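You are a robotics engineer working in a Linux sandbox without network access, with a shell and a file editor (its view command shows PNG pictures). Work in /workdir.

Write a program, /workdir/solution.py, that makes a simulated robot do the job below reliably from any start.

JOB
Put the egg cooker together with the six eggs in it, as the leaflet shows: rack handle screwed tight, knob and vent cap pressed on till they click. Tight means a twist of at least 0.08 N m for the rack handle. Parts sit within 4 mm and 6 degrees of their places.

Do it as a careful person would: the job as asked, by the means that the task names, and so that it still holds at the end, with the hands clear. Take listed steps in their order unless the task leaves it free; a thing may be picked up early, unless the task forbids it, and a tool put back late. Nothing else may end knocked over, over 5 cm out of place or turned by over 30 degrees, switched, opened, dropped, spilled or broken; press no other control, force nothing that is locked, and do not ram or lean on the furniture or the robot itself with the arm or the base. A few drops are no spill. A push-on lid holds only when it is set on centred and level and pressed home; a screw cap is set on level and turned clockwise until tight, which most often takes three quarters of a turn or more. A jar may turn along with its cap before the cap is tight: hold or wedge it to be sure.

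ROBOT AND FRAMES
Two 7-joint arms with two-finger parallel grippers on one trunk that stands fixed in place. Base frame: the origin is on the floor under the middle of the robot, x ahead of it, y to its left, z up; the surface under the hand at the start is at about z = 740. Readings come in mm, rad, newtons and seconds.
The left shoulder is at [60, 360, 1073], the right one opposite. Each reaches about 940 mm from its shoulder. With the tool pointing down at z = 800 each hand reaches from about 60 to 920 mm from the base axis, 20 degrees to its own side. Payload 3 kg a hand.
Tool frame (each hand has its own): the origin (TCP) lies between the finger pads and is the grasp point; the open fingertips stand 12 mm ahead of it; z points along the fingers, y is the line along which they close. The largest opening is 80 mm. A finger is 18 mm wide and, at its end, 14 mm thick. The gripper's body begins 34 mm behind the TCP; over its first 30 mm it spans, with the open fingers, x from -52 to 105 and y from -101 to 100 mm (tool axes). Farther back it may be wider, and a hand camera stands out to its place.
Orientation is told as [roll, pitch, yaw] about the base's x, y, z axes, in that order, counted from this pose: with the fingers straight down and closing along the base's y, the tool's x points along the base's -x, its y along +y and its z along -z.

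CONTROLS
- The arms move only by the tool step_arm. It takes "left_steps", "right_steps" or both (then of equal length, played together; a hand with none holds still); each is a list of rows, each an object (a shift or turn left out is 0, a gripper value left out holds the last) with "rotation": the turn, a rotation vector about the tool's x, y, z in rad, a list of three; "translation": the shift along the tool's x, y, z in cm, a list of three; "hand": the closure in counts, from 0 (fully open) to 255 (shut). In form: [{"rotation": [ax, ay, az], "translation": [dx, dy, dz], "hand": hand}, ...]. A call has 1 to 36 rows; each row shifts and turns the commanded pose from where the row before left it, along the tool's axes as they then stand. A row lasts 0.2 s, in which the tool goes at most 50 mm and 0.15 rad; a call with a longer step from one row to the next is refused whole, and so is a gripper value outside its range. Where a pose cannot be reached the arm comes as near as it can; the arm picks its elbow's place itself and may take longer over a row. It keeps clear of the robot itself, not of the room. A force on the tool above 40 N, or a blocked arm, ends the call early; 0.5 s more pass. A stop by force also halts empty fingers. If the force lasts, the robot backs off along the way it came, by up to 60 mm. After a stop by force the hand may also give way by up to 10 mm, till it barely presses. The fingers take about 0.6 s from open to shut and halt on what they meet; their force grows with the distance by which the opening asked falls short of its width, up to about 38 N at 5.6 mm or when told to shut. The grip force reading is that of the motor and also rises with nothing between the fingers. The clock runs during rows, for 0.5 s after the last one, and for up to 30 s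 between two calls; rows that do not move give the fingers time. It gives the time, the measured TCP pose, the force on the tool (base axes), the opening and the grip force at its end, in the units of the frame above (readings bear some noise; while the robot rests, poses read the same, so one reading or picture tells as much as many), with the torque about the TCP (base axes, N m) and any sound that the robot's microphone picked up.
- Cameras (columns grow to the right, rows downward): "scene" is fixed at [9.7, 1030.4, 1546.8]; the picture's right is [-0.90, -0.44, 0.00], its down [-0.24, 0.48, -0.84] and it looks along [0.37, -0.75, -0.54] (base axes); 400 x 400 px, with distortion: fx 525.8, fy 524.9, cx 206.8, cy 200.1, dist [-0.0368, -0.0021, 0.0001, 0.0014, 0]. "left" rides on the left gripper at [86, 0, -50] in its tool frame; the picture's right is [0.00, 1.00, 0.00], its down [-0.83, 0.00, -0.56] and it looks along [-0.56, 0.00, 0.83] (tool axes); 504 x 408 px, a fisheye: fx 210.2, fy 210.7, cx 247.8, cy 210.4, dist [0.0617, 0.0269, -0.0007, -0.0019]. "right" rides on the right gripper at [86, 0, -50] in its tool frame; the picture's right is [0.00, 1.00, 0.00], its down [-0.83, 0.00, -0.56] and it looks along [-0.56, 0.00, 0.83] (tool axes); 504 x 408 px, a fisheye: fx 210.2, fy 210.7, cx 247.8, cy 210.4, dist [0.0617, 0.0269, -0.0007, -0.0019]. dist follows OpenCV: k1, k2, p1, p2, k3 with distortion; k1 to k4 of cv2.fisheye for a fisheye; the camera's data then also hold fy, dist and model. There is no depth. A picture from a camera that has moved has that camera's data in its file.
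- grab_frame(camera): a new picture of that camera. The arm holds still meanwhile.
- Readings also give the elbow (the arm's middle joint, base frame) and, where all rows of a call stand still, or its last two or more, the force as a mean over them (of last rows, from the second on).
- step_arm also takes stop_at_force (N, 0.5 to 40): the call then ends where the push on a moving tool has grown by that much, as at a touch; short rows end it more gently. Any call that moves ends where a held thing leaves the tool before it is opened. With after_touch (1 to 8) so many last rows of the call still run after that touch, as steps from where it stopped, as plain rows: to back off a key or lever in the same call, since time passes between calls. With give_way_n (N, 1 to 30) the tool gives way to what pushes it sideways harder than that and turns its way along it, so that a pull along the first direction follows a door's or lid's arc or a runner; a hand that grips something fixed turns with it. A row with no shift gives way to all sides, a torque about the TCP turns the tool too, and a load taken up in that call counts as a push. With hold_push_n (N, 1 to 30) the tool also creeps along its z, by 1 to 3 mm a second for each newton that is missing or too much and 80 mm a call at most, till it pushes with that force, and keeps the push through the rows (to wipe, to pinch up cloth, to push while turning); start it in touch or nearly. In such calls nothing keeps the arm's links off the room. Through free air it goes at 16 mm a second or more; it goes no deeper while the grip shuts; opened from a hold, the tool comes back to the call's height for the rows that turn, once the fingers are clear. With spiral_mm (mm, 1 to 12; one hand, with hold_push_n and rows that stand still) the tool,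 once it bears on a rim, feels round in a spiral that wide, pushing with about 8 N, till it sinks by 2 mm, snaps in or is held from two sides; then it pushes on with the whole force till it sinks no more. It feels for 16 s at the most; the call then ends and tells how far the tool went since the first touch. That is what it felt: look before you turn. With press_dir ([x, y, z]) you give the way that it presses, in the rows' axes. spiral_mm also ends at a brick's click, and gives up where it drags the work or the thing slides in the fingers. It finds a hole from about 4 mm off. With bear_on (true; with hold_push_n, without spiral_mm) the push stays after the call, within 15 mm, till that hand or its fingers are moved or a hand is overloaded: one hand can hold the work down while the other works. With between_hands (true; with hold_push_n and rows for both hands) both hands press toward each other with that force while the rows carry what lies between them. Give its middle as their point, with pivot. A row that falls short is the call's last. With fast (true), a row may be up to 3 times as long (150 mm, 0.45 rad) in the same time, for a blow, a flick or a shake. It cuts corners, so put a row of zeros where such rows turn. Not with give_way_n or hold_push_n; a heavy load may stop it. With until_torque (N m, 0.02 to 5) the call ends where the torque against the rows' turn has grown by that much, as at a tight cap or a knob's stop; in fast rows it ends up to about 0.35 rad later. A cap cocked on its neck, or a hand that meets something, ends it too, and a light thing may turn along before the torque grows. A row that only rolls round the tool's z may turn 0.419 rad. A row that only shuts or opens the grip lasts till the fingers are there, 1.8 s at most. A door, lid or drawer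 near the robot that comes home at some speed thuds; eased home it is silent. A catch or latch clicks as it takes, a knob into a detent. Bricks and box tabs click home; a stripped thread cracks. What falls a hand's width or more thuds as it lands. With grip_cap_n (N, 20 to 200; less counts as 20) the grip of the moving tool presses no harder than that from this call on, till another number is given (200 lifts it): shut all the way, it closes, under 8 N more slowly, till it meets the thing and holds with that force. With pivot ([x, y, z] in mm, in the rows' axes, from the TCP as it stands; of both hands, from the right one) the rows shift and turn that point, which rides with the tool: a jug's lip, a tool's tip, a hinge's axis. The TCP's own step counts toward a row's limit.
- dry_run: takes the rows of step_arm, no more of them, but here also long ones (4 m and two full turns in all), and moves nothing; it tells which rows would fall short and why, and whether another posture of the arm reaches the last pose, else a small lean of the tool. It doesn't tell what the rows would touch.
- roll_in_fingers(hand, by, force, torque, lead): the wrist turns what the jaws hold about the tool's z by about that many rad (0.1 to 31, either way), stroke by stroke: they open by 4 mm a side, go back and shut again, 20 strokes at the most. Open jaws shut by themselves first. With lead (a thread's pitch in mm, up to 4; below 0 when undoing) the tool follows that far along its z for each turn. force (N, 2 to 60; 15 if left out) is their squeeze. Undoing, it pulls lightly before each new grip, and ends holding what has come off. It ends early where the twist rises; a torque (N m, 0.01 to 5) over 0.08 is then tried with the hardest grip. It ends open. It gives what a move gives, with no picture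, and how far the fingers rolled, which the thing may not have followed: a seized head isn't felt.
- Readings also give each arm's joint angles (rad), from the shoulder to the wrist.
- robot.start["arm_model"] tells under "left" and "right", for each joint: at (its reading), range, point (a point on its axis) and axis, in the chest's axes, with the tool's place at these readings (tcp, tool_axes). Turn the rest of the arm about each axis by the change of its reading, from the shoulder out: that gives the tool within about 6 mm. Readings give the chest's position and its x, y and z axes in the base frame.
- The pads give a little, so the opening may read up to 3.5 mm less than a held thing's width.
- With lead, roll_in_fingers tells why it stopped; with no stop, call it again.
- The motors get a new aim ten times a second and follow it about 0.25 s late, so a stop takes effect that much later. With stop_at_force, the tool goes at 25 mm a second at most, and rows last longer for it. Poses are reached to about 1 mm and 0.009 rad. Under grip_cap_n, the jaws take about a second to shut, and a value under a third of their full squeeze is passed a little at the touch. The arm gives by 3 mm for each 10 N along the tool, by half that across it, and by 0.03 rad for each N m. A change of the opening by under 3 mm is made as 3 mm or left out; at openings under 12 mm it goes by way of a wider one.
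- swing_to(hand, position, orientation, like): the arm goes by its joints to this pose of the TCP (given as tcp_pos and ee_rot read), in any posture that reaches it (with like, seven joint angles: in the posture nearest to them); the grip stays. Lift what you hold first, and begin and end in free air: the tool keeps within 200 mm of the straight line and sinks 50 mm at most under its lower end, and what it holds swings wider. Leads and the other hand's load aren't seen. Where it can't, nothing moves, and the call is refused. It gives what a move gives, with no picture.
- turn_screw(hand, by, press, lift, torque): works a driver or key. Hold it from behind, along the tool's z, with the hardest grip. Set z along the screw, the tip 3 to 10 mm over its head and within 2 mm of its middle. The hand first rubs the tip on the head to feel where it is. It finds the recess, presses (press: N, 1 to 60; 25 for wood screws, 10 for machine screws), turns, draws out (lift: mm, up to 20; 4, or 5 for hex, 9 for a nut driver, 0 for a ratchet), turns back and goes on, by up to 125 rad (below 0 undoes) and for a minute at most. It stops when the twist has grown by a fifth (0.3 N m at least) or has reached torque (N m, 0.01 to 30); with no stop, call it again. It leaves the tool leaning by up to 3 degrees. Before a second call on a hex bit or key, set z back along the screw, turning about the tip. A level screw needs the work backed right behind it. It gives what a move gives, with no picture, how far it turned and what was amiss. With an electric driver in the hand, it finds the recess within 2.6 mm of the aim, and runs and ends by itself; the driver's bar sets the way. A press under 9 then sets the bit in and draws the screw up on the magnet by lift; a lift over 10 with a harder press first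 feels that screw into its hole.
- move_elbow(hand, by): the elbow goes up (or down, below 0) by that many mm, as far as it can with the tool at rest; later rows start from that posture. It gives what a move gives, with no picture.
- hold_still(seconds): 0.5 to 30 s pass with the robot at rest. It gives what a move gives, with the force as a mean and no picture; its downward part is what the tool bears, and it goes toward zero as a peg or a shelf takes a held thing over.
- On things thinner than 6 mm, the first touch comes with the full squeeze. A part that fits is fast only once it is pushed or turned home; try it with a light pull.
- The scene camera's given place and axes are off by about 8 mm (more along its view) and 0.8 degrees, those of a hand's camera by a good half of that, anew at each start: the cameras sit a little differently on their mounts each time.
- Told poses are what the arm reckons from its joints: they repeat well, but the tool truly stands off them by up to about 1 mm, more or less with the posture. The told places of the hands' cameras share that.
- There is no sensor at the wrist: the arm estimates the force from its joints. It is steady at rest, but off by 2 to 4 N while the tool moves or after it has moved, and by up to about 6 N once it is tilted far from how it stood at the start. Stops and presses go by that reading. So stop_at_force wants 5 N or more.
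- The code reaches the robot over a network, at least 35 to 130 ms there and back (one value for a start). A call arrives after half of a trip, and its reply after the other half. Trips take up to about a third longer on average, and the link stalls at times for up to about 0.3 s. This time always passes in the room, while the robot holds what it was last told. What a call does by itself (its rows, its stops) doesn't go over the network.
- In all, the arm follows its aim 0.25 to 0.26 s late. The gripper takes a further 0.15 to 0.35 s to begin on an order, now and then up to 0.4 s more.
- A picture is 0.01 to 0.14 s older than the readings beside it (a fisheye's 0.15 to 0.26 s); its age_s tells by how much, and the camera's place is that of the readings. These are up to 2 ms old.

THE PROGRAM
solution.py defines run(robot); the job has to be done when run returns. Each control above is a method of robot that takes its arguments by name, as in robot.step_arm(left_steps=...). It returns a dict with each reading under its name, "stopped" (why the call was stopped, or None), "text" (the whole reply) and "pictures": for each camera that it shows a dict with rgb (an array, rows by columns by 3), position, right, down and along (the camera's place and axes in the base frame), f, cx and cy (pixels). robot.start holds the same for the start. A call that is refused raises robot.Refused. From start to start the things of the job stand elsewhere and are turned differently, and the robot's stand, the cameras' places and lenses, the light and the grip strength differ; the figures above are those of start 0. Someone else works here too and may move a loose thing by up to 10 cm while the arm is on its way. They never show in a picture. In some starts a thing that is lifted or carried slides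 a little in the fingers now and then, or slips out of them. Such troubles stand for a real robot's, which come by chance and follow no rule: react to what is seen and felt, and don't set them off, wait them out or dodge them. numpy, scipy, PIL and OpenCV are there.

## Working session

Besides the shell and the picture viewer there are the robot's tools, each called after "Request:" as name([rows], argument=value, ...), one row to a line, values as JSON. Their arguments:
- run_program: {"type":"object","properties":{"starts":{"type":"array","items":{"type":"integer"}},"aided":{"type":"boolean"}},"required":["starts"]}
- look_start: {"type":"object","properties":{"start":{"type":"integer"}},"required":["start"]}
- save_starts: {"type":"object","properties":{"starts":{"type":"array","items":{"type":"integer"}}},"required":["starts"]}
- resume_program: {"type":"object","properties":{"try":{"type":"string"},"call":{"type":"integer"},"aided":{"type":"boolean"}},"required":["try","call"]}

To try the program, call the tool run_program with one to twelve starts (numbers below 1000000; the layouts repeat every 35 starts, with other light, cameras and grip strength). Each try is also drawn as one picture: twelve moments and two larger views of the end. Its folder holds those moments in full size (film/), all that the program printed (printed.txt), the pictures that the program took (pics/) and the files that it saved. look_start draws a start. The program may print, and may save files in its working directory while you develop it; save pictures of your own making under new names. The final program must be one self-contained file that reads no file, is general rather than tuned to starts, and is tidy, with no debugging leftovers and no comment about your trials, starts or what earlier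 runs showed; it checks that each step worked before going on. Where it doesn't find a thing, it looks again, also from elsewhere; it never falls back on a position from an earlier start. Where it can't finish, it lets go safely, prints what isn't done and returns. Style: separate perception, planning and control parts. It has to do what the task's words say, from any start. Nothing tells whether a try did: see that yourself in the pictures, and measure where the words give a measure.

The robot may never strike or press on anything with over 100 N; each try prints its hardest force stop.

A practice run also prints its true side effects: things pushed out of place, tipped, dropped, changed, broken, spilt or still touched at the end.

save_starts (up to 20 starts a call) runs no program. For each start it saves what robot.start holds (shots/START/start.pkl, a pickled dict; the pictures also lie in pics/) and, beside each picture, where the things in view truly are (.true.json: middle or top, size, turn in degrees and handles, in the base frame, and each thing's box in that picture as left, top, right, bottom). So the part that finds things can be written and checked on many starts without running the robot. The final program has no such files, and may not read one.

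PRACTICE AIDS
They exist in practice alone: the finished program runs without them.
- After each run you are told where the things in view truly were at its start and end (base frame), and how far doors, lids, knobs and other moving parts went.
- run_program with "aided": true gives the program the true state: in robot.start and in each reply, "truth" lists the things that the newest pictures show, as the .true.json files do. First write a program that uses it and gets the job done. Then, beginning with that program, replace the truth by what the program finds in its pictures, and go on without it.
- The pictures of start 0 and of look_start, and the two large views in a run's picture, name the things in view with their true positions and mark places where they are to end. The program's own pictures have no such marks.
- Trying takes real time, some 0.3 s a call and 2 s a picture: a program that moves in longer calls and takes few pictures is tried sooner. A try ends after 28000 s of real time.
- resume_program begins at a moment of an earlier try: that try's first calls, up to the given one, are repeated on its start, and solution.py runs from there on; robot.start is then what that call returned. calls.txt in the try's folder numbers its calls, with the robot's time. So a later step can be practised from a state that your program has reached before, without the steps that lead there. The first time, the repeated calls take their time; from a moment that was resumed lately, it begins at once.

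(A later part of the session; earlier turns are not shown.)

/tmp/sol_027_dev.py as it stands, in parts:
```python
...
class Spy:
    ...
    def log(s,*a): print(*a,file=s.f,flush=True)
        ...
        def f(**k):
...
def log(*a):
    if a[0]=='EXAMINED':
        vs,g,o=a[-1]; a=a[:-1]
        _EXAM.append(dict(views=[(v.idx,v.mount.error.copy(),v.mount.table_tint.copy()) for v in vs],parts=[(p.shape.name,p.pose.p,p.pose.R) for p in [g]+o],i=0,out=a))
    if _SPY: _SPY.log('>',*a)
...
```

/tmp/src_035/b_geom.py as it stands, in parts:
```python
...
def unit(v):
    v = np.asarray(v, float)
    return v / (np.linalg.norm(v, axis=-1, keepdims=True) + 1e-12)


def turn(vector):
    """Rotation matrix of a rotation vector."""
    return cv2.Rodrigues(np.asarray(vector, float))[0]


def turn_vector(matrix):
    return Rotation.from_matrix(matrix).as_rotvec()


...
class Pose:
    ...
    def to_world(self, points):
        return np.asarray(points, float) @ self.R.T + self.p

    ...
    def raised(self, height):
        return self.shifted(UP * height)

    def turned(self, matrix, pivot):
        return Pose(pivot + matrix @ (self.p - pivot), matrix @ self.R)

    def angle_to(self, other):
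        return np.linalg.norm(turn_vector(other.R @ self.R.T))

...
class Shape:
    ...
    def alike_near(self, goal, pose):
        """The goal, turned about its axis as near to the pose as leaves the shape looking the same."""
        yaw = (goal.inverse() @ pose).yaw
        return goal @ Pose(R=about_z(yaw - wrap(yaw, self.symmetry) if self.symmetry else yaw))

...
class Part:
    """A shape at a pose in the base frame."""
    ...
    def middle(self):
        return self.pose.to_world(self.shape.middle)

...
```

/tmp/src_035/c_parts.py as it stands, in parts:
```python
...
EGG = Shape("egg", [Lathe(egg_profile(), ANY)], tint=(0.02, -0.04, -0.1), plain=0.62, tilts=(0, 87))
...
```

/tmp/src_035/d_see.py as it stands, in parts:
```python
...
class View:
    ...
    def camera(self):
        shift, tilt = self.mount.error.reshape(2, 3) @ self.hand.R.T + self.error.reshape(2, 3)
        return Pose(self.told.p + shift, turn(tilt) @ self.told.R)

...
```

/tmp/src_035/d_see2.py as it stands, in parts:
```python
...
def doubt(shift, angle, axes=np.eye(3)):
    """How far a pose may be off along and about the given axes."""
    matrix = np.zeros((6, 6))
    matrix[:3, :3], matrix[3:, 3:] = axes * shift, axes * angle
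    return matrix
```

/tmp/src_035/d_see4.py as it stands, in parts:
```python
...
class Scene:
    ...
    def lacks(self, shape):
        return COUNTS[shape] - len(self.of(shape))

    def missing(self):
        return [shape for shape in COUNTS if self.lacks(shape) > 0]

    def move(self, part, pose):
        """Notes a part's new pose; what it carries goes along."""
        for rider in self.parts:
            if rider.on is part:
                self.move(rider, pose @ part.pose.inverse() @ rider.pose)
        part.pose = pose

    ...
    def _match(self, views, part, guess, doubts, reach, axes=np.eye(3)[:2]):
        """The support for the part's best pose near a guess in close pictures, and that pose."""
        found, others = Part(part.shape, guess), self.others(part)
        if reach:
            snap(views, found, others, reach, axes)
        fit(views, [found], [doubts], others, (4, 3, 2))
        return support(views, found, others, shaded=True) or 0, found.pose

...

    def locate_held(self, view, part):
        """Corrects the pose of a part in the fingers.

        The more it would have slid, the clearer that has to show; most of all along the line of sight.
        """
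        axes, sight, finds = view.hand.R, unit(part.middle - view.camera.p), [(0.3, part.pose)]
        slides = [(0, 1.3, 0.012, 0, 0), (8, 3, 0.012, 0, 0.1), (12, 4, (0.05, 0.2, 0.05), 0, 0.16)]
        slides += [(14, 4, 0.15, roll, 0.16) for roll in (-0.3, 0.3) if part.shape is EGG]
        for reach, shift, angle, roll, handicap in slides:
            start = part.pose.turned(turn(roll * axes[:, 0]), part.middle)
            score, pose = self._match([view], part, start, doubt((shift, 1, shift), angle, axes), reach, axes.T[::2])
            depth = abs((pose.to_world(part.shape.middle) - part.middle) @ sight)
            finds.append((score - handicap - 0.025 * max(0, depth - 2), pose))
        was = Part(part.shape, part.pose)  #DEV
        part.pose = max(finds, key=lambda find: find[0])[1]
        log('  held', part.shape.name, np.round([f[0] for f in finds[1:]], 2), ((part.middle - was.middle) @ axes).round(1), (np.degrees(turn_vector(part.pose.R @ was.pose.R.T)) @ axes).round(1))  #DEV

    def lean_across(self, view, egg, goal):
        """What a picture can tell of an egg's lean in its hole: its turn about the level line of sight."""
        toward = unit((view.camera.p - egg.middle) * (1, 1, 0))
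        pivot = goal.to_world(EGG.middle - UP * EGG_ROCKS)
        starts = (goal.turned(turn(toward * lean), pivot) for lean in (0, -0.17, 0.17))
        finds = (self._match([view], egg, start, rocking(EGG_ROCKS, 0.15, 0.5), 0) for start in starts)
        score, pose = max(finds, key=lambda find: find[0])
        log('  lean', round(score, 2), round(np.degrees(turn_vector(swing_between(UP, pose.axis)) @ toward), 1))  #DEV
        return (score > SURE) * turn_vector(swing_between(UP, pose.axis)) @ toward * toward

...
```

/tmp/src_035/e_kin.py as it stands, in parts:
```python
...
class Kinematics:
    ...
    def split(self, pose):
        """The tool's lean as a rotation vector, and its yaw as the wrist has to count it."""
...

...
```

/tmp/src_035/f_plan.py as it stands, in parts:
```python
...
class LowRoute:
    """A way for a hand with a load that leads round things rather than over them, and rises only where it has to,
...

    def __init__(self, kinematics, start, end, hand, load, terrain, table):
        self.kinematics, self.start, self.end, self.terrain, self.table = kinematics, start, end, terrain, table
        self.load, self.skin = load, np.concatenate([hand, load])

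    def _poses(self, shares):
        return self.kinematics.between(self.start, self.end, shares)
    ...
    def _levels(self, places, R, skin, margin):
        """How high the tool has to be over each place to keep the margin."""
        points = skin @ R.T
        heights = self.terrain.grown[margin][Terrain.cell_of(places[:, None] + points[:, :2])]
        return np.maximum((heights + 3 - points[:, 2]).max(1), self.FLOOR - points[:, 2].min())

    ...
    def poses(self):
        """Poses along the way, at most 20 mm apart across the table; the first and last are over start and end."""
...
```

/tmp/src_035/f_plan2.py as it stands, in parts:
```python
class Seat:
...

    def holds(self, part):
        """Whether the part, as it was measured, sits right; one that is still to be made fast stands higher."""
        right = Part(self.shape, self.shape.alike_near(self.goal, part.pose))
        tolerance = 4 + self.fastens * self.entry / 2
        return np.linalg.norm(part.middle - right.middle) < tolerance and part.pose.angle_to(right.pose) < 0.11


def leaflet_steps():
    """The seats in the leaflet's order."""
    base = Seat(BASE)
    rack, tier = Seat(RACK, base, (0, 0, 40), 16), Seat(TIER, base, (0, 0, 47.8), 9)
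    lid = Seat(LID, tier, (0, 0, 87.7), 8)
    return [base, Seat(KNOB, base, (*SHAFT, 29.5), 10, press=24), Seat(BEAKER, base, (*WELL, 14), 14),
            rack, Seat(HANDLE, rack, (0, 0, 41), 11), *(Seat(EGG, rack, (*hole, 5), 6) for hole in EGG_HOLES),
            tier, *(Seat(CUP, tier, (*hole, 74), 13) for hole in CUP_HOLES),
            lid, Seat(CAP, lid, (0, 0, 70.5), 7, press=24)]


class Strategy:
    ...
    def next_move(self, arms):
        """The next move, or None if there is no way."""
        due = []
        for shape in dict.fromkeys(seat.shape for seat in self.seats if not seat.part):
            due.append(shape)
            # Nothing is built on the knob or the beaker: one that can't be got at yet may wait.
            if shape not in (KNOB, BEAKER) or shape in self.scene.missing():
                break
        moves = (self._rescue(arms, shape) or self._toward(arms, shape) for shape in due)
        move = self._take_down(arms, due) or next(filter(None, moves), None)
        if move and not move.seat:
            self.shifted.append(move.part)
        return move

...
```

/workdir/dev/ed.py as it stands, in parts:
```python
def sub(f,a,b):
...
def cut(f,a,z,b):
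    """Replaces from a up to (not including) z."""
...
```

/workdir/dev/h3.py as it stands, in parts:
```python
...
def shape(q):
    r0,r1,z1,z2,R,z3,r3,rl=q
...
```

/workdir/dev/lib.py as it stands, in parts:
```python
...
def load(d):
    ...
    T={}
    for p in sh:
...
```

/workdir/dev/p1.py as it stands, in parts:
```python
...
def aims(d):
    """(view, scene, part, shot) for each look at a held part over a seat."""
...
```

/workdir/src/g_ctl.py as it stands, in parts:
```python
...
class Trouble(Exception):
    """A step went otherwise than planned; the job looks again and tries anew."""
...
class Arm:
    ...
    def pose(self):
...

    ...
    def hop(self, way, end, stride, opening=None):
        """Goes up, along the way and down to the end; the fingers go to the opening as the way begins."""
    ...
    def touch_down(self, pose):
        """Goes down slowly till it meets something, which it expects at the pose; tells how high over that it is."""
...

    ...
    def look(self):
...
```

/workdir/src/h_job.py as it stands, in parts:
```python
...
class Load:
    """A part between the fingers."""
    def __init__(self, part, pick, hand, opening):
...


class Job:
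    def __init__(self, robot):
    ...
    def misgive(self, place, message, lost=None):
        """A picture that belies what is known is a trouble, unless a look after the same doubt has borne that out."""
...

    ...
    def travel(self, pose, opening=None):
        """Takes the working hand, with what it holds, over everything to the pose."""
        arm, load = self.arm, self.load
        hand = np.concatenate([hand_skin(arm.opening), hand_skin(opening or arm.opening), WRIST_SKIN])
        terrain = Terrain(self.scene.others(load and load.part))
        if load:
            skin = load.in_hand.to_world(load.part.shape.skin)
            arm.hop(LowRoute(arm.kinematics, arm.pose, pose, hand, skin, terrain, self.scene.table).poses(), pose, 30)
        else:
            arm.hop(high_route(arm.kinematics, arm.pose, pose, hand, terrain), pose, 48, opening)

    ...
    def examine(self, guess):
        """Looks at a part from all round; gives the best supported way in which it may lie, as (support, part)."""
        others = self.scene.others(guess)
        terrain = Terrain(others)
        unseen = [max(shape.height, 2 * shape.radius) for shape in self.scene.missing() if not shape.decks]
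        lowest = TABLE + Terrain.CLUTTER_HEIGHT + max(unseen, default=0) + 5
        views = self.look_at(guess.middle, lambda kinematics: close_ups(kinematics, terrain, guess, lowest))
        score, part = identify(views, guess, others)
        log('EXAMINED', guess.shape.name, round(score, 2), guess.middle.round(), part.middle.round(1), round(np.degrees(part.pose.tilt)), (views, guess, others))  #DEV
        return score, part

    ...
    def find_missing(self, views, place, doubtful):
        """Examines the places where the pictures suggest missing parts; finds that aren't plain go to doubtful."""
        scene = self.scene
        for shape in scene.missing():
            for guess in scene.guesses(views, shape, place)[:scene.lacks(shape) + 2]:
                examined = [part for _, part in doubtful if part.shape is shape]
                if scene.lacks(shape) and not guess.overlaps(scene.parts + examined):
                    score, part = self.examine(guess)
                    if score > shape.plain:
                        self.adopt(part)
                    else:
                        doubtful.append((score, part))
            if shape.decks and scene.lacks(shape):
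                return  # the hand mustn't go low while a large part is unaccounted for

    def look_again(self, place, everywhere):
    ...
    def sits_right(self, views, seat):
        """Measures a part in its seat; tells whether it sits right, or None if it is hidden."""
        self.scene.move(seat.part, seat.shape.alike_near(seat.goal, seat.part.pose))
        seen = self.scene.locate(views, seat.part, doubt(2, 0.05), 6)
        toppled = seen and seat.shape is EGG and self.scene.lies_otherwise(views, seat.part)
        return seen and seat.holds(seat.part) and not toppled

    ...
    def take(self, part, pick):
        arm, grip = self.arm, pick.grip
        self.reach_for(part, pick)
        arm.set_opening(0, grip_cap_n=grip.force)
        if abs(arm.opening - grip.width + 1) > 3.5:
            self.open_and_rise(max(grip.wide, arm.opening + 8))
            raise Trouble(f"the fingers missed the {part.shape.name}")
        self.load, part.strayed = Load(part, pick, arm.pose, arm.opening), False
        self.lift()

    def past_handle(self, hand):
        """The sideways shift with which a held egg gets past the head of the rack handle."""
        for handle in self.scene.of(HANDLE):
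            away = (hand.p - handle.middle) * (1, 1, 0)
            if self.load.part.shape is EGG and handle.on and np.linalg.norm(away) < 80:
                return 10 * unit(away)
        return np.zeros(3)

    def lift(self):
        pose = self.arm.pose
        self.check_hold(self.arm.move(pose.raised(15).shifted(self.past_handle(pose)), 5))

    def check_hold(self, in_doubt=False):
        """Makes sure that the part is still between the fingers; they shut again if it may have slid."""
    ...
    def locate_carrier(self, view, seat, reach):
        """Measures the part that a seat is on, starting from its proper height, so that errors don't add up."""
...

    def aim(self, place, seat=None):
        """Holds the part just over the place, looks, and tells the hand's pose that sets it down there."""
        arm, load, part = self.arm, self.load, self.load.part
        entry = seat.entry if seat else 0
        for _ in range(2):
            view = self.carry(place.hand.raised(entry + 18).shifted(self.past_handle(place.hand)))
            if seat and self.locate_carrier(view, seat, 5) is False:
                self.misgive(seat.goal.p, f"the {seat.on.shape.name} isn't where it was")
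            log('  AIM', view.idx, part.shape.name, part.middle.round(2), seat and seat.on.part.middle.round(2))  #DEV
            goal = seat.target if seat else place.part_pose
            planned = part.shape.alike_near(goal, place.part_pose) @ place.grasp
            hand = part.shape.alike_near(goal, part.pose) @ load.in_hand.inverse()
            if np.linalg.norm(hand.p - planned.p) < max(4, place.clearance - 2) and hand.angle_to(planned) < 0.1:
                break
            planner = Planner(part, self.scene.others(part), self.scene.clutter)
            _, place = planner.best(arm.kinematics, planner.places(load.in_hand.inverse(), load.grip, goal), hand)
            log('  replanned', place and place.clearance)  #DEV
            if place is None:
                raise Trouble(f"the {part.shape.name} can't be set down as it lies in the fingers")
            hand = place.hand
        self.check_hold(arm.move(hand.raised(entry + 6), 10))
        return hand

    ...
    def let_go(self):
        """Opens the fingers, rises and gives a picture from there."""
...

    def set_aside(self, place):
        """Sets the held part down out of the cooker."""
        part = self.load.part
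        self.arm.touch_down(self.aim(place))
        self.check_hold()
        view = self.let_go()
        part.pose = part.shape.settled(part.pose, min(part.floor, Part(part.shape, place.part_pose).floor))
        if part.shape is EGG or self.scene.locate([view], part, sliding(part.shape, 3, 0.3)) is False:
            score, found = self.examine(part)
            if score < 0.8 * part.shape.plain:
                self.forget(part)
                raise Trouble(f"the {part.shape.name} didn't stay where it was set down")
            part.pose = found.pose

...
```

```bash
cd /workdir; rm -rf /tmp/src_039; cp -r src /tmp/src_039; cat > /tmp/e1.py <<'EOF'
exec(open('/workdir/dev/ed.py').read())
cut('f_plan2.py','    def holds(self, part):','\n\ndef leaflet_steps','''    def holds(self, part, blur=0):
        """Whether the part, measured to within blur mm, sits right; one that is still to be made fast stands higher."""
        right = Part(self.shape, self.shape.alike_near(self.goal, part.pose))
        offset, angle = np.linalg.norm(part.middle - right.middle), part.pose.angle_to(right.pose)
        return bool(offset < 4 + max(blur, self.fastens * self.entry / 2) and angle < 0.11 + blur / 40)
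''')
sub('h_job.py','return seen and seat.holds(seat.part) and not toppled','return seen and seat.holds(seat.part, 0 if seat.shape.decks else 2.5) and not toppled')
sub('h_job.py','self.locate_carrier(view, seat, 5) is False','self.locate_carrier(view, seat, 0 if part.shape.decks else 5) is False')
sub('f_plan.py','def __init__(self, kinematics, start, end, hand, load, terrain, table):','def __init__(self, kinematics, start, end, hand, load, terrain, table, headroom):')
sub('f_plan.py','''        self.load, self.skin = load, np.concatenate([hand, load])
''','''        self.load, self.skin = load, np.concatenate([hand, load])
        self.headroom = headroom  # for a load that slides down in the fingers
''')
sub('f_plan.py','(heights + 3 - points[:, 2])','(heights + self.headroom - points[:, 2])')
sub('h_job.py','''            skin = load.in_hand.to_world(load.part.shape.skin)
            arm.hop(LowRoute(arm.kinematics, arm.pose, pose, hand, skin, terrain, self.scene.table).poses(), pose, 30)
''','''            skin, headroom = load.in_hand.to_world(load.part.shape.skin), 7 if load.part.shape is EGG else 12
            route = LowRoute(arm.kinematics, arm.pose, pose, hand, skin, terrain, self.scene.table, headroom)
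            arm.hop(route.poses(), pose, 30)
''')
sub('h_job.py','''        unseen = [max(shape.height, 2 * shape.radius) for shape in self.scene.missing() if not shape.decks]
''','''        unseen = [max(shape.height, 0 if shape.decks else 2 * shape.radius) for shape in self.scene.missing()]
''')
sub('h_job.py','''        for shape in scene.missing():
            for guess in''','''        for shape in scene.missing():
            if scene.lacks_large() and not shape.decks:
                return
            for guess in''')
sub('h_job.py','''            if shape.decks and scene.lacks(shape):
                return  # the hand mustn't go low while a large part is unaccounted for
''','')
sub('d_see4.py','''    def move(self, part, pose):''','''    def lacks_large(self):
        """Whether a large part is unaccounted for; the hands mustn't go low then."""
        return any(shape.decks for shape in self.missing())

    def move(self, part, pose):''')
sub('f_plan2.py','''        """The next move, or None if there is no way."""
        due = []
''','''        """The next move, or None if there is no way."""
        if self.scene.lacks_large():
            return None
        due = []
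''')
sub('h_job.py','''        self.arm.touch_down(self.aim(place))
        self.check_hold()
        view = self.let_go()
''','''        height = self.arm.touch_down(self.aim(place))
        self.check_hold()
        if height > 5 and self.load.origin:
            self.lift()
            raise Trouble(f"something lies where the {part.shape.name} was to be set down", place.part_pose.p)
        view = self.let_go()
''')
EOF
python3 /tmp/e1.py; cat dev/lib.py; cat dev/p2.py; ls runs | tail -30
```

```text
import glob,pickle,sys,time,os
for f in sorted(glob.glob('/workdir/src/[a-h]*_*.py')): exec(compile(open(f).read(),f,'exec'))
np.set_printoptions(precision=2,suppress=True,linewidth=170)
log=lambda *a:None
SURV={int(d.split('start')[1]):d for d in glob.glob('/workdir/runs/009_*')+glob.glob('/workdir/runs/010_*')}
SURV.update({int(d.split('start')[1]):d for d in glob.glob('/workdir/runs/013_*')+glob.glob('/workdir/runs/014_*') if int(d.split('start')[1]) not in SURV})
def load(d):
    sh=pickle.load(open(d+'/shots.pkl','rb')); M={'left':Mount(),'right':Mount()}
    V=[View(p,Pose(p['tcp'],Rotation.from_euler('xyz',p['ee']).as_matrix()@FINGERS_DOWN),p['width'],M[p['cam']]) for p in sh]
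    T={}
    for p in sh:
        for t in p.get('truth') or []: T[(t['name'],tuple(t['centre']))]=t
    return V,M,list(T.values()),sh
def sheet(ims,cols,out='/workdir/v/a.png'):
    ims=[np.clip(i,0,255).astype(np.uint8) for i in ims]
    ims=[np.dstack([i]*3) if i.ndim==2 else i for i in ims]
    while len(ims)%cols: ims.append(ims[0]*0)
    cv2.imwrite(out,np.vstack([np.hstack(ims[i:i+cols]) for i in range(0,len(ims),cols)])[...,::-1])
def resting(shape,tilt):
    R=turn([0,tilt,0]); pts=(shape.skin-shape.middle)@R.T
    return Pose(-R@shape.middle-UP*pts[:,2].min(),R)
def true_parts(T):
    P=[]
    for t in T:
        n=t['name']; x,y,z=t['centre']; yaw=np.radians(t['yaw']+90)
        S={'egg cooker base':BASE,'egg rack':RACK,'upper tier':TIER,'cooker lid':LID,'poaching cup':CUP,'water beaker':BEAKER,'fresh egg':EGG,'rack handle':HANDLE}.get(n)
        if S is None or t['tilt']>5: continue
        p=Pose.flat(x,y,t['foot_top_z'][0],yaw)
        if S is BASE: p=p@Pose([32.5,0,0])
        P.append(Part(S,p))
    return P
SH={s.name:s for s in (BASE,RACK,TIER,LID,CUP,KNOB,CAP,BEAKER,EGG,HANDLE,LEAFLET)}
def calibrated(s):
    V,M,T,sh=load(SURV[s]); V=V[:10]; ps,ms,vs=pickle.load(open('/workdir/dev/cal.pkl','rb'))[s]
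    for c in M: M[c].error=ms[c].copy()
    for v,e in zip(V,vs): v.error=e.copy()
    learn_table_tint(V[:5]); learn_table_tint(V[5:])
    return V,M,T,sh,[Part(SH[n],Pose(p,R)) for n,p,R in ps]
class A: 
    def __init__(s,side,st): s.side=side; s.kinematics=Kinematics(side,st)
def world(s):
    V,M,T,sh,P=calibrated(s); st=pickle.load(open(f'/workdir/shots/{s}/start.pkl','rb')); arms={A('left',st):0,A('right',st):0}
    f='/workdir/dev/clut%d.pkl'%s
    if not os.path.exists(f):
        cells=np.dstack(np.mgrid[0:800:2,0:1000:2])*1.5+Terrain.CORNER; pickle.dump(map_table(V,P,cells),open(f,'wb'))
    bare,cl=(np.kron(m,np.ones((2,2),bool)) for m in pickle.load(open(f,'rb')))
    by=lambda S:[p for p in P if p.shape is S]; B=by(BASE)[0].pose
    steps=[(by(KNOB)[0],[*SHAFT,29]),(by(BEAKER)[0],[*WELL,14]),(by(RACK)[0],[0,0,40]),(by(HANDLE)[0],[0,0,90])]
    steps+=[(e,[*h,45.5]) for e,h in zip(by(EGG),EGG_HOLES)]+[(by(TIER)[0],[0,0,47.6])]+[(c,[*h,122.6]) for c,h in zip(by(CUP),CUP_HOLES)]+[(by(LID)[0],[0,0,135.6]),(by(CAP)[0],[0,0,206])]
    return P,bare,cl,arms,[(p,B@Pose(g)) for p,g in steps]
lean=lambda st:np.degrees(np.arccos(-st.hand.axis[2]))
def brief(r): return 'NONE' if r is None else '%s c%.0f/%.0f l%.0f/%.0f'%(r[1].side[0],r[2].clearance,r[3].clearance,lean(r[2]),lean(r[3]))
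def locs(d,f='locs'):
    """Recorded locate calls of a run: (views, part, others, record, shot)."""
    V,M,T,sh=load(d); out=[]
    for L in (L for L in pickle.load(open(d+'/'+f+'.pkl','rb')) if L['views']):
        vs=[]
        for i,e,t in L['views']:
            v=V[i]; v.mount=Mount(); v.mount.error=e; v.mount.table_tint=t; v.clear=v._clear_pixels(); vs.append(v)
        P=[Part(SH[n],Pose(p,R)) for n,p,R in L['parts']]; p=P[L['i']]
        out.append((vs,p,[q for q in P if q is not p],L,sh[L['views'][-1][0]]))
    return out
def draw(v,parts,others=(),half=70,k=3,centre=None,gain=True):
    c=v.project(parts[0].middle if centre is None else centre); M=np.float32([[k,0,k*(half-c[0])],[0,k,k*(half-c[1])]])
    im=cv2.warpAffine(v.image,M,(2*half*k,2*half*k),flags=cv2.INTER_CUBIC)
    if gain: im=255*(im.clip(0)/max(np.percentile(im,97),40))**0.8
    im=np.ascontiguousarray(im.clip(0,255).astype(np.uint8))
    for p in parts:
        m=EdgeMatch(v,p,others,2)
        if m.count:
            for q,w,s in zip(m.pixels,m.weights(1.5),m.share): cv2.circle(im,tuple(np.round((q-c+half)*k).astype(int)),1,(0,255,0) if w>0.4*s else (255,0,0),-1)
    return im
def recal(d):
    """New mounts for an old run."""
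    f=d+'/mounts.pkl'
    if not os.path.exists(f):
        V,M,T,sh=load(d); V=V[:10]; s=int(d.split('start')[1]); ps,ms,vs=pickle.load(open('/workdir/dev/cal.pkl','rb'))[s]
        for c in M: M[c].error=ms[c].copy()
        sc=Scene(); sc.parts=[Part(SH[n],Pose(p,R)) for n,p,R in ps]; sc.refine(V); sc.refine(V); pickle.dump({c:m.error for c,m in M.items()},open(f,'wb'))
    return pickle.load(open(f,'rb'))
def relocs(d):
    m=recal(d); out=locs(d); sh=pickle.load(open(d+'/shots.pkl','rb'))
    for vs,p,o,L,_ in out:
        for v,(i,e,t) in zip(vs,L['views']): v.mount.error=m[sh[i]['cam']].copy(); v.old=e
    return out
def state(run,shot):
    """The scene as the program believed it at the first locate at or after a shot."""
    d='/workdir/runs/'+run.replace('_','_start'); s=int(run.split('_')[1])%35
    L=next(L for L in pickle.load(open(d+'/locs.pkl','rb')) if L['views'] and L['views'][-1][0]>=shot)
    P,bare,cl,arms,steps=world(s); sc=Scene(); sc.parts=[Part(SH[n],Pose(p,R)) for n,p,R in L['parts']]; sc.table=bare; sc.clutter=cl
    seats=leaflet_steps(); seats[0].part=sc.of(BASE)[0]
    for x in seats[1:]:
        for p in sc.of(x.shape):
            if x.on.part and np.linalg.norm(p.pose.p-x.goal.p)<7 and not p.on: x.part=p; p.on=x.on.part; break
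    return sc,seats,arms
def br(m): return 'NONE' if m is None else '%s %s c%.1f/%.1f l%.0f/%.0f'%(m.part.shape.name,m.arm.side[0],m.pick.clearance,m.place.clearance,lean(m.pick),lean(m.place))
def state2(run,shot,f='locs'):
    """Scene, seats and arms of a run at a shot, with the table mapped from its own survey."""
    d='/workdir/runs/'+run.replace('_','_start'); Ls=[L for L in pickle.load(open(d+'/locs.pkl','rb')) if L['views']]
    mk=lambda L:[Part(SH[n],Pose(p,R)) for n,p,R in L['parts']]
    V,M,T,sh=load(d)
    for L in Ls[::-1]:
        for i,e,t in L['views']: M[sh[i]['cam']].error=e; M[sh[i]['cam']].table_tint=t
    n0=Ls[0]['views'][0][0]; V=V[:n0]
    for v in V: v.clear=v._clear_pixels()
    cells=np.dstack(np.mgrid[0:800:2,0:1000:2])*1.5+Terrain.CORNER
    sc=Scene(); sc.table,sc.clutter=(np.kron(m,np.ones((2,2),bool)) for m in map_table(V,mk(Ls[0]),cells)); sc.felt=np.zeros_like(sc.clutter); sc.V=V; sc.first=mk(Ls[0])
    sc.parts=mk(next(L for L in (Ls if f=='locs' else pickle.load(open(d+'/exam.pkl','rb'))) if L['views'][-1][0]>=shot))
    if f!='locs':
        L=next(L for L in pickle.load(open(d+'/exam.pkl','rb')) if L['views'][-1][0]>=shot); vs=[x for x in locs(d,'exam') if x[3]['views'][-1][0]>=shot][0][0]
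        sc.parts[0]=identify(vs,sc.parts[0],sc.parts[1:])[1]
    seats=leaflet_steps(); seats[0].part=sc.of(BASE)[0]
    for x in seats[1:]:
        for p in sc.of(x.shape):
            if x.on.part and np.linalg.norm(p.pose.p-x.goal.p)<7 and not p.on: x.part=p; p.on=x.on.part; break
    st=pickle.load(open('/workdir/shots/%d/start.pkl'%(int(run.split('_')[1])%35),'rb'))
    return sc,seats,{A('left',st):0,A('right',st):0}
def plan_map(sc,k=1):
    T=Terrain(sc.parts); h=((T.heights-TABLE).clip(0,150)*1.2+70)*(T.heights>TABLE)
    im=np.dstack([h+60*sc.table*(h==0),h+40*sc.table*(h==0),h]); im[sc.clutter]=im[sc.clutter]*0.5+(0,0,140)
    return im[100:600,60:560][::-1,::-1]
exec(open('/workdir/dev/lib.py').read())
import re
TN={'base':'egg cooker base','rack':'egg rack','upper tier':'upper tier','lid':'cooker lid'}
for d in sys.argv[1:]:
    aim={}
    for l in open(d+'/log.txt'):
        m=re.match(r'>   AIM (\d+) (.*?) \[(.*?)\] \[',l)
        if m: aim[int(m.group(1))]=(m.group(2),np.array(m.group(3).split(),float))
    for vs,p,o,rec,sh in locs(d):
        i=rec['views'][0][0]
        if len(vs)!=1 or i not in aim: continue
        name,mid=aim.pop(i); T={t['name']:np.array(t['centre']) for t in sh['truth']}
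        if TN[p.shape.name] not in T: continue
        t=T[TN[p.shape.name]]+(p.pose.R@[32.5,0,0] if p.shape is BASE else 0)
        near=min(T.values(),key=lambda c:np.linalg.norm(c-mid)); e=mid-near if np.linalg.norm(near-mid)<4 else np.zeros(3)
        sc=Scene(); sc.parts=o+[p]; out=[]
        for reach,sd in ((0,1.5),(5,1.5)):
            s,pose=sc._match(vs,p,p.pose,sliding(p.shape,sd,0.5),reach); out+=[round(s,2),*(pose.to_world(p.shape.middle)-t-e)[:2].round(1)]
        print(d[5:],i,name.split()[-1],p.shape.name.split()[-1],round(exposure(vs,p,o),2),*(p.middle-t-e)[:2].round(1),*out,flush=True)
034_start68
034_start96
034_start97
035_start102
035_start104
035_start134
035_start136
035_start166
035_start167
035_start173
035_start59
035_start60
035_start63
035_start65
035_start99
036_start63
037_start63
038_start63
039_start116
039_start123
039_start134
039_start136
039_start144
039_start161
039_start162
039_start167
039_start33
039_start60
039_start63
039_start99
```

```bash
cd /workdir; cat > /tmp/e2.py <<'EOF'
exec(open('/workdir/dev/ed.py').read())
cut('d_see4.py','    def locate_held(self, view, part):','    def lean_across','''    def locate_held(self, view, part):
        """Corrects the pose of a part in the fingers; tells whether the picture shows it there.

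        The more it would have slid, the clearer that has to show; most of all along the line of sight.
        """
        axes, sight, held = view.hand.R, unit(part.middle - view.camera.p), part.pose
        slides = [(held, 0, 1.3, 0.012, 0), (held, 8, 3, 0.012, 0.1), (held, 12, 4, (0.05, 0.2, 0.05), 0.16),
                  (held.raised(-14), 8, 4, (0.1, 0.2, 0.05), 0.22)]
        slides += [(held.turned(turn(roll * axes[:, 0]), part.middle), 14, 4, 0.15, 0.16)
                   for roll in (-0.3, 0.3) if part.shape is EGG]
        finds = [(0.3, held)]
        for start, reach, shift, angle, handicap in slides:
            score, pose = self._match([view], part, start, doubt((shift, 1, shift), angle, axes), reach, axes.T[::2])
            depth = abs((pose.to_world(part.shape.middle) - start.to_world(part.shape.middle)) @ sight)
            finds.append((score - handicap - 0.025 * max(0, depth - 2), pose))
        was = Part(part.shape, part.pose)  #DEV
        part.pose = max(finds, key=lambda find: find[0])[1]
        log('  held', part.shape.name, np.round([f[0] for f in finds[1:]], 2), ((part.middle - was.middle) @ axes).round(1), (np.degrees(turn_vector(part.pose.R @ was.pose.R.T)) @ axes).round(1))  #DEV
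        return part.pose is not held

''')
EOF
python3 /tmp/e2.py; cat > dev/p4.py <<'EOF'
exec(open('/workdir/dev/p1.py').read().split("if __name__")[0])
for d in sys.argv[1:]:
    for i,v,sc,part,sh in aims(d):
        got=[]; log=lambda *a:got.append(a)
        m0=part.middle.copy(); seen=sc.locate_held(v,part); T=[np.array(t['centre']) for t in sh.get('truth') or []]
        t=min(T,key=lambda c:np.linalg.norm(c-m0)) if T else m0
        print(d[5:],i,part.shape.name.split()[-1],seen,got[-1][2],'true',((t-m0)@v.hand.R).round(1),'got',got[-1][3],flush=True)
EOF
export OMP_NUM_THREADS=1; (python3 dev/p4.py runs/039_start{116,123,134,136,144,161} > /tmp/p4a.txt &  python3 dev/p4.py runs/039_start{162,167,33,60,63,99} > /tmp/p4b.txt; wait); cat /tmp/p4a.txt /tmp/p4b.txt > /tmp/p4.txt; wc -l /tmp/p4.txt; python3 - <<'EOF'
import re,numpy as np,collections
st=collections.defaultdict(list)
for l in open('/tmp/p4.txt'):
    a=[np.array(x.split(),float) for x in re.findall(r'\[(.*?)\]',l)]; n=l.split()[2]
    st[n].append(a[0].max())
    if 'False' in l or np.linalg.norm(a[2])>4 or a[0].argmax()==3: print(l.strip())
for n,v in st.items(): print(n,len(v),np.sort(v)[:5],np.median(v))
EOF
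```

```text
196 /tmp/p4.txt
039_start123 25 rack False [ 0.15  0.07  0.   -0.09] true [ 0.1  0.8 15.1] got [0. 0. 0.]
039_start123 26 rack True [0.06 0.02 0.19 0.42] true [ 1.4 -1.3 14.8] got [ 0.4 -0.2 14.6]
039_start162 105 egg True [0.12 0.04 0.14 0.47 0.17 0.22] true [ 8.3  0.2 14. ] got [ 9.7  0.7 13.9]
039_start162 106 egg False [ 0.14  0.02 -0.08  0.1  -0.11  0.03] true [13.  -0.2 12.9] got [0. 0. 0.]
039_start162 107 egg False [ 0.15  0.04 -0.03 -0.03 -0.02  0.09] true [16.3  0.1  9.6] got [0. 0. 0.]
039_start162 120 knob True [0.78 0.56 0.6  0.03] true [-10.6 -73.4  28. ] got [-2.4  0.3  3.3]
knob 12 [0.38 0.51 0.78 0.84 0.89] 0.92
beaker 12 [0.5  0.52 0.53 0.55 0.55] 0.55
rack 13 [0.15 0.42 0.55 0.55 0.56] 0.58
handle 11 [0.59 0.61 0.63 0.64 0.64] 0.64
egg 70 [0.14 0.15 0.47 0.57 0.61] 0.805
tier 11 [0.6  0.62 0.63 0.63 0.63] 0.65
cup 44 [0.46 0.55 0.56 0.58 0.58] 0.63
lid 12 [0.35 0.37 0.39 0.43 0.46] 0.46
cap 11 [0.53 0.66 0.75 0.82 0.83] 0.84
```

```bash
cd /workdir; cat > /tmp/e3.py <<'EOF'
exec(open('/workdir/dev/ed.py').read())
sub('h_job.py','''        self.load, part.strayed = Load(part, pick, arm.pose, arm.opening), False
        self.lift()
''','''        self.load, part.strayed = Load(part, pick, arm.pose, arm.opening), False
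        self.lift()
        if part.shape.height > 25 and self.has_slid():
            self.misgive(self.load.origin.p, f"the {part.shape.name} has slid in the fingers")

    def has_slid(self):
        """Looks whether the held part has stayed behind the fingers; a tall one may do so and still be held."""
        view, part = self.arm.look(), self.load.part
        part.pose = view.hand @ self.load.in_hand
        expected = part.middle
        log('  LIFTED')  #DEV
        return not self.scene.locate_held(view, part) or np.linalg.norm(part.middle - expected) > 7
''')
EOF
python3 /tmp/e3.py; python3 dev/final.py /tmp/x.py; dev/mk.sh dev/dbg.py
```

```text
unused shows_to 158 {'eye'}
once ['run']
never read set()
2606 lines 133497 bytes
```

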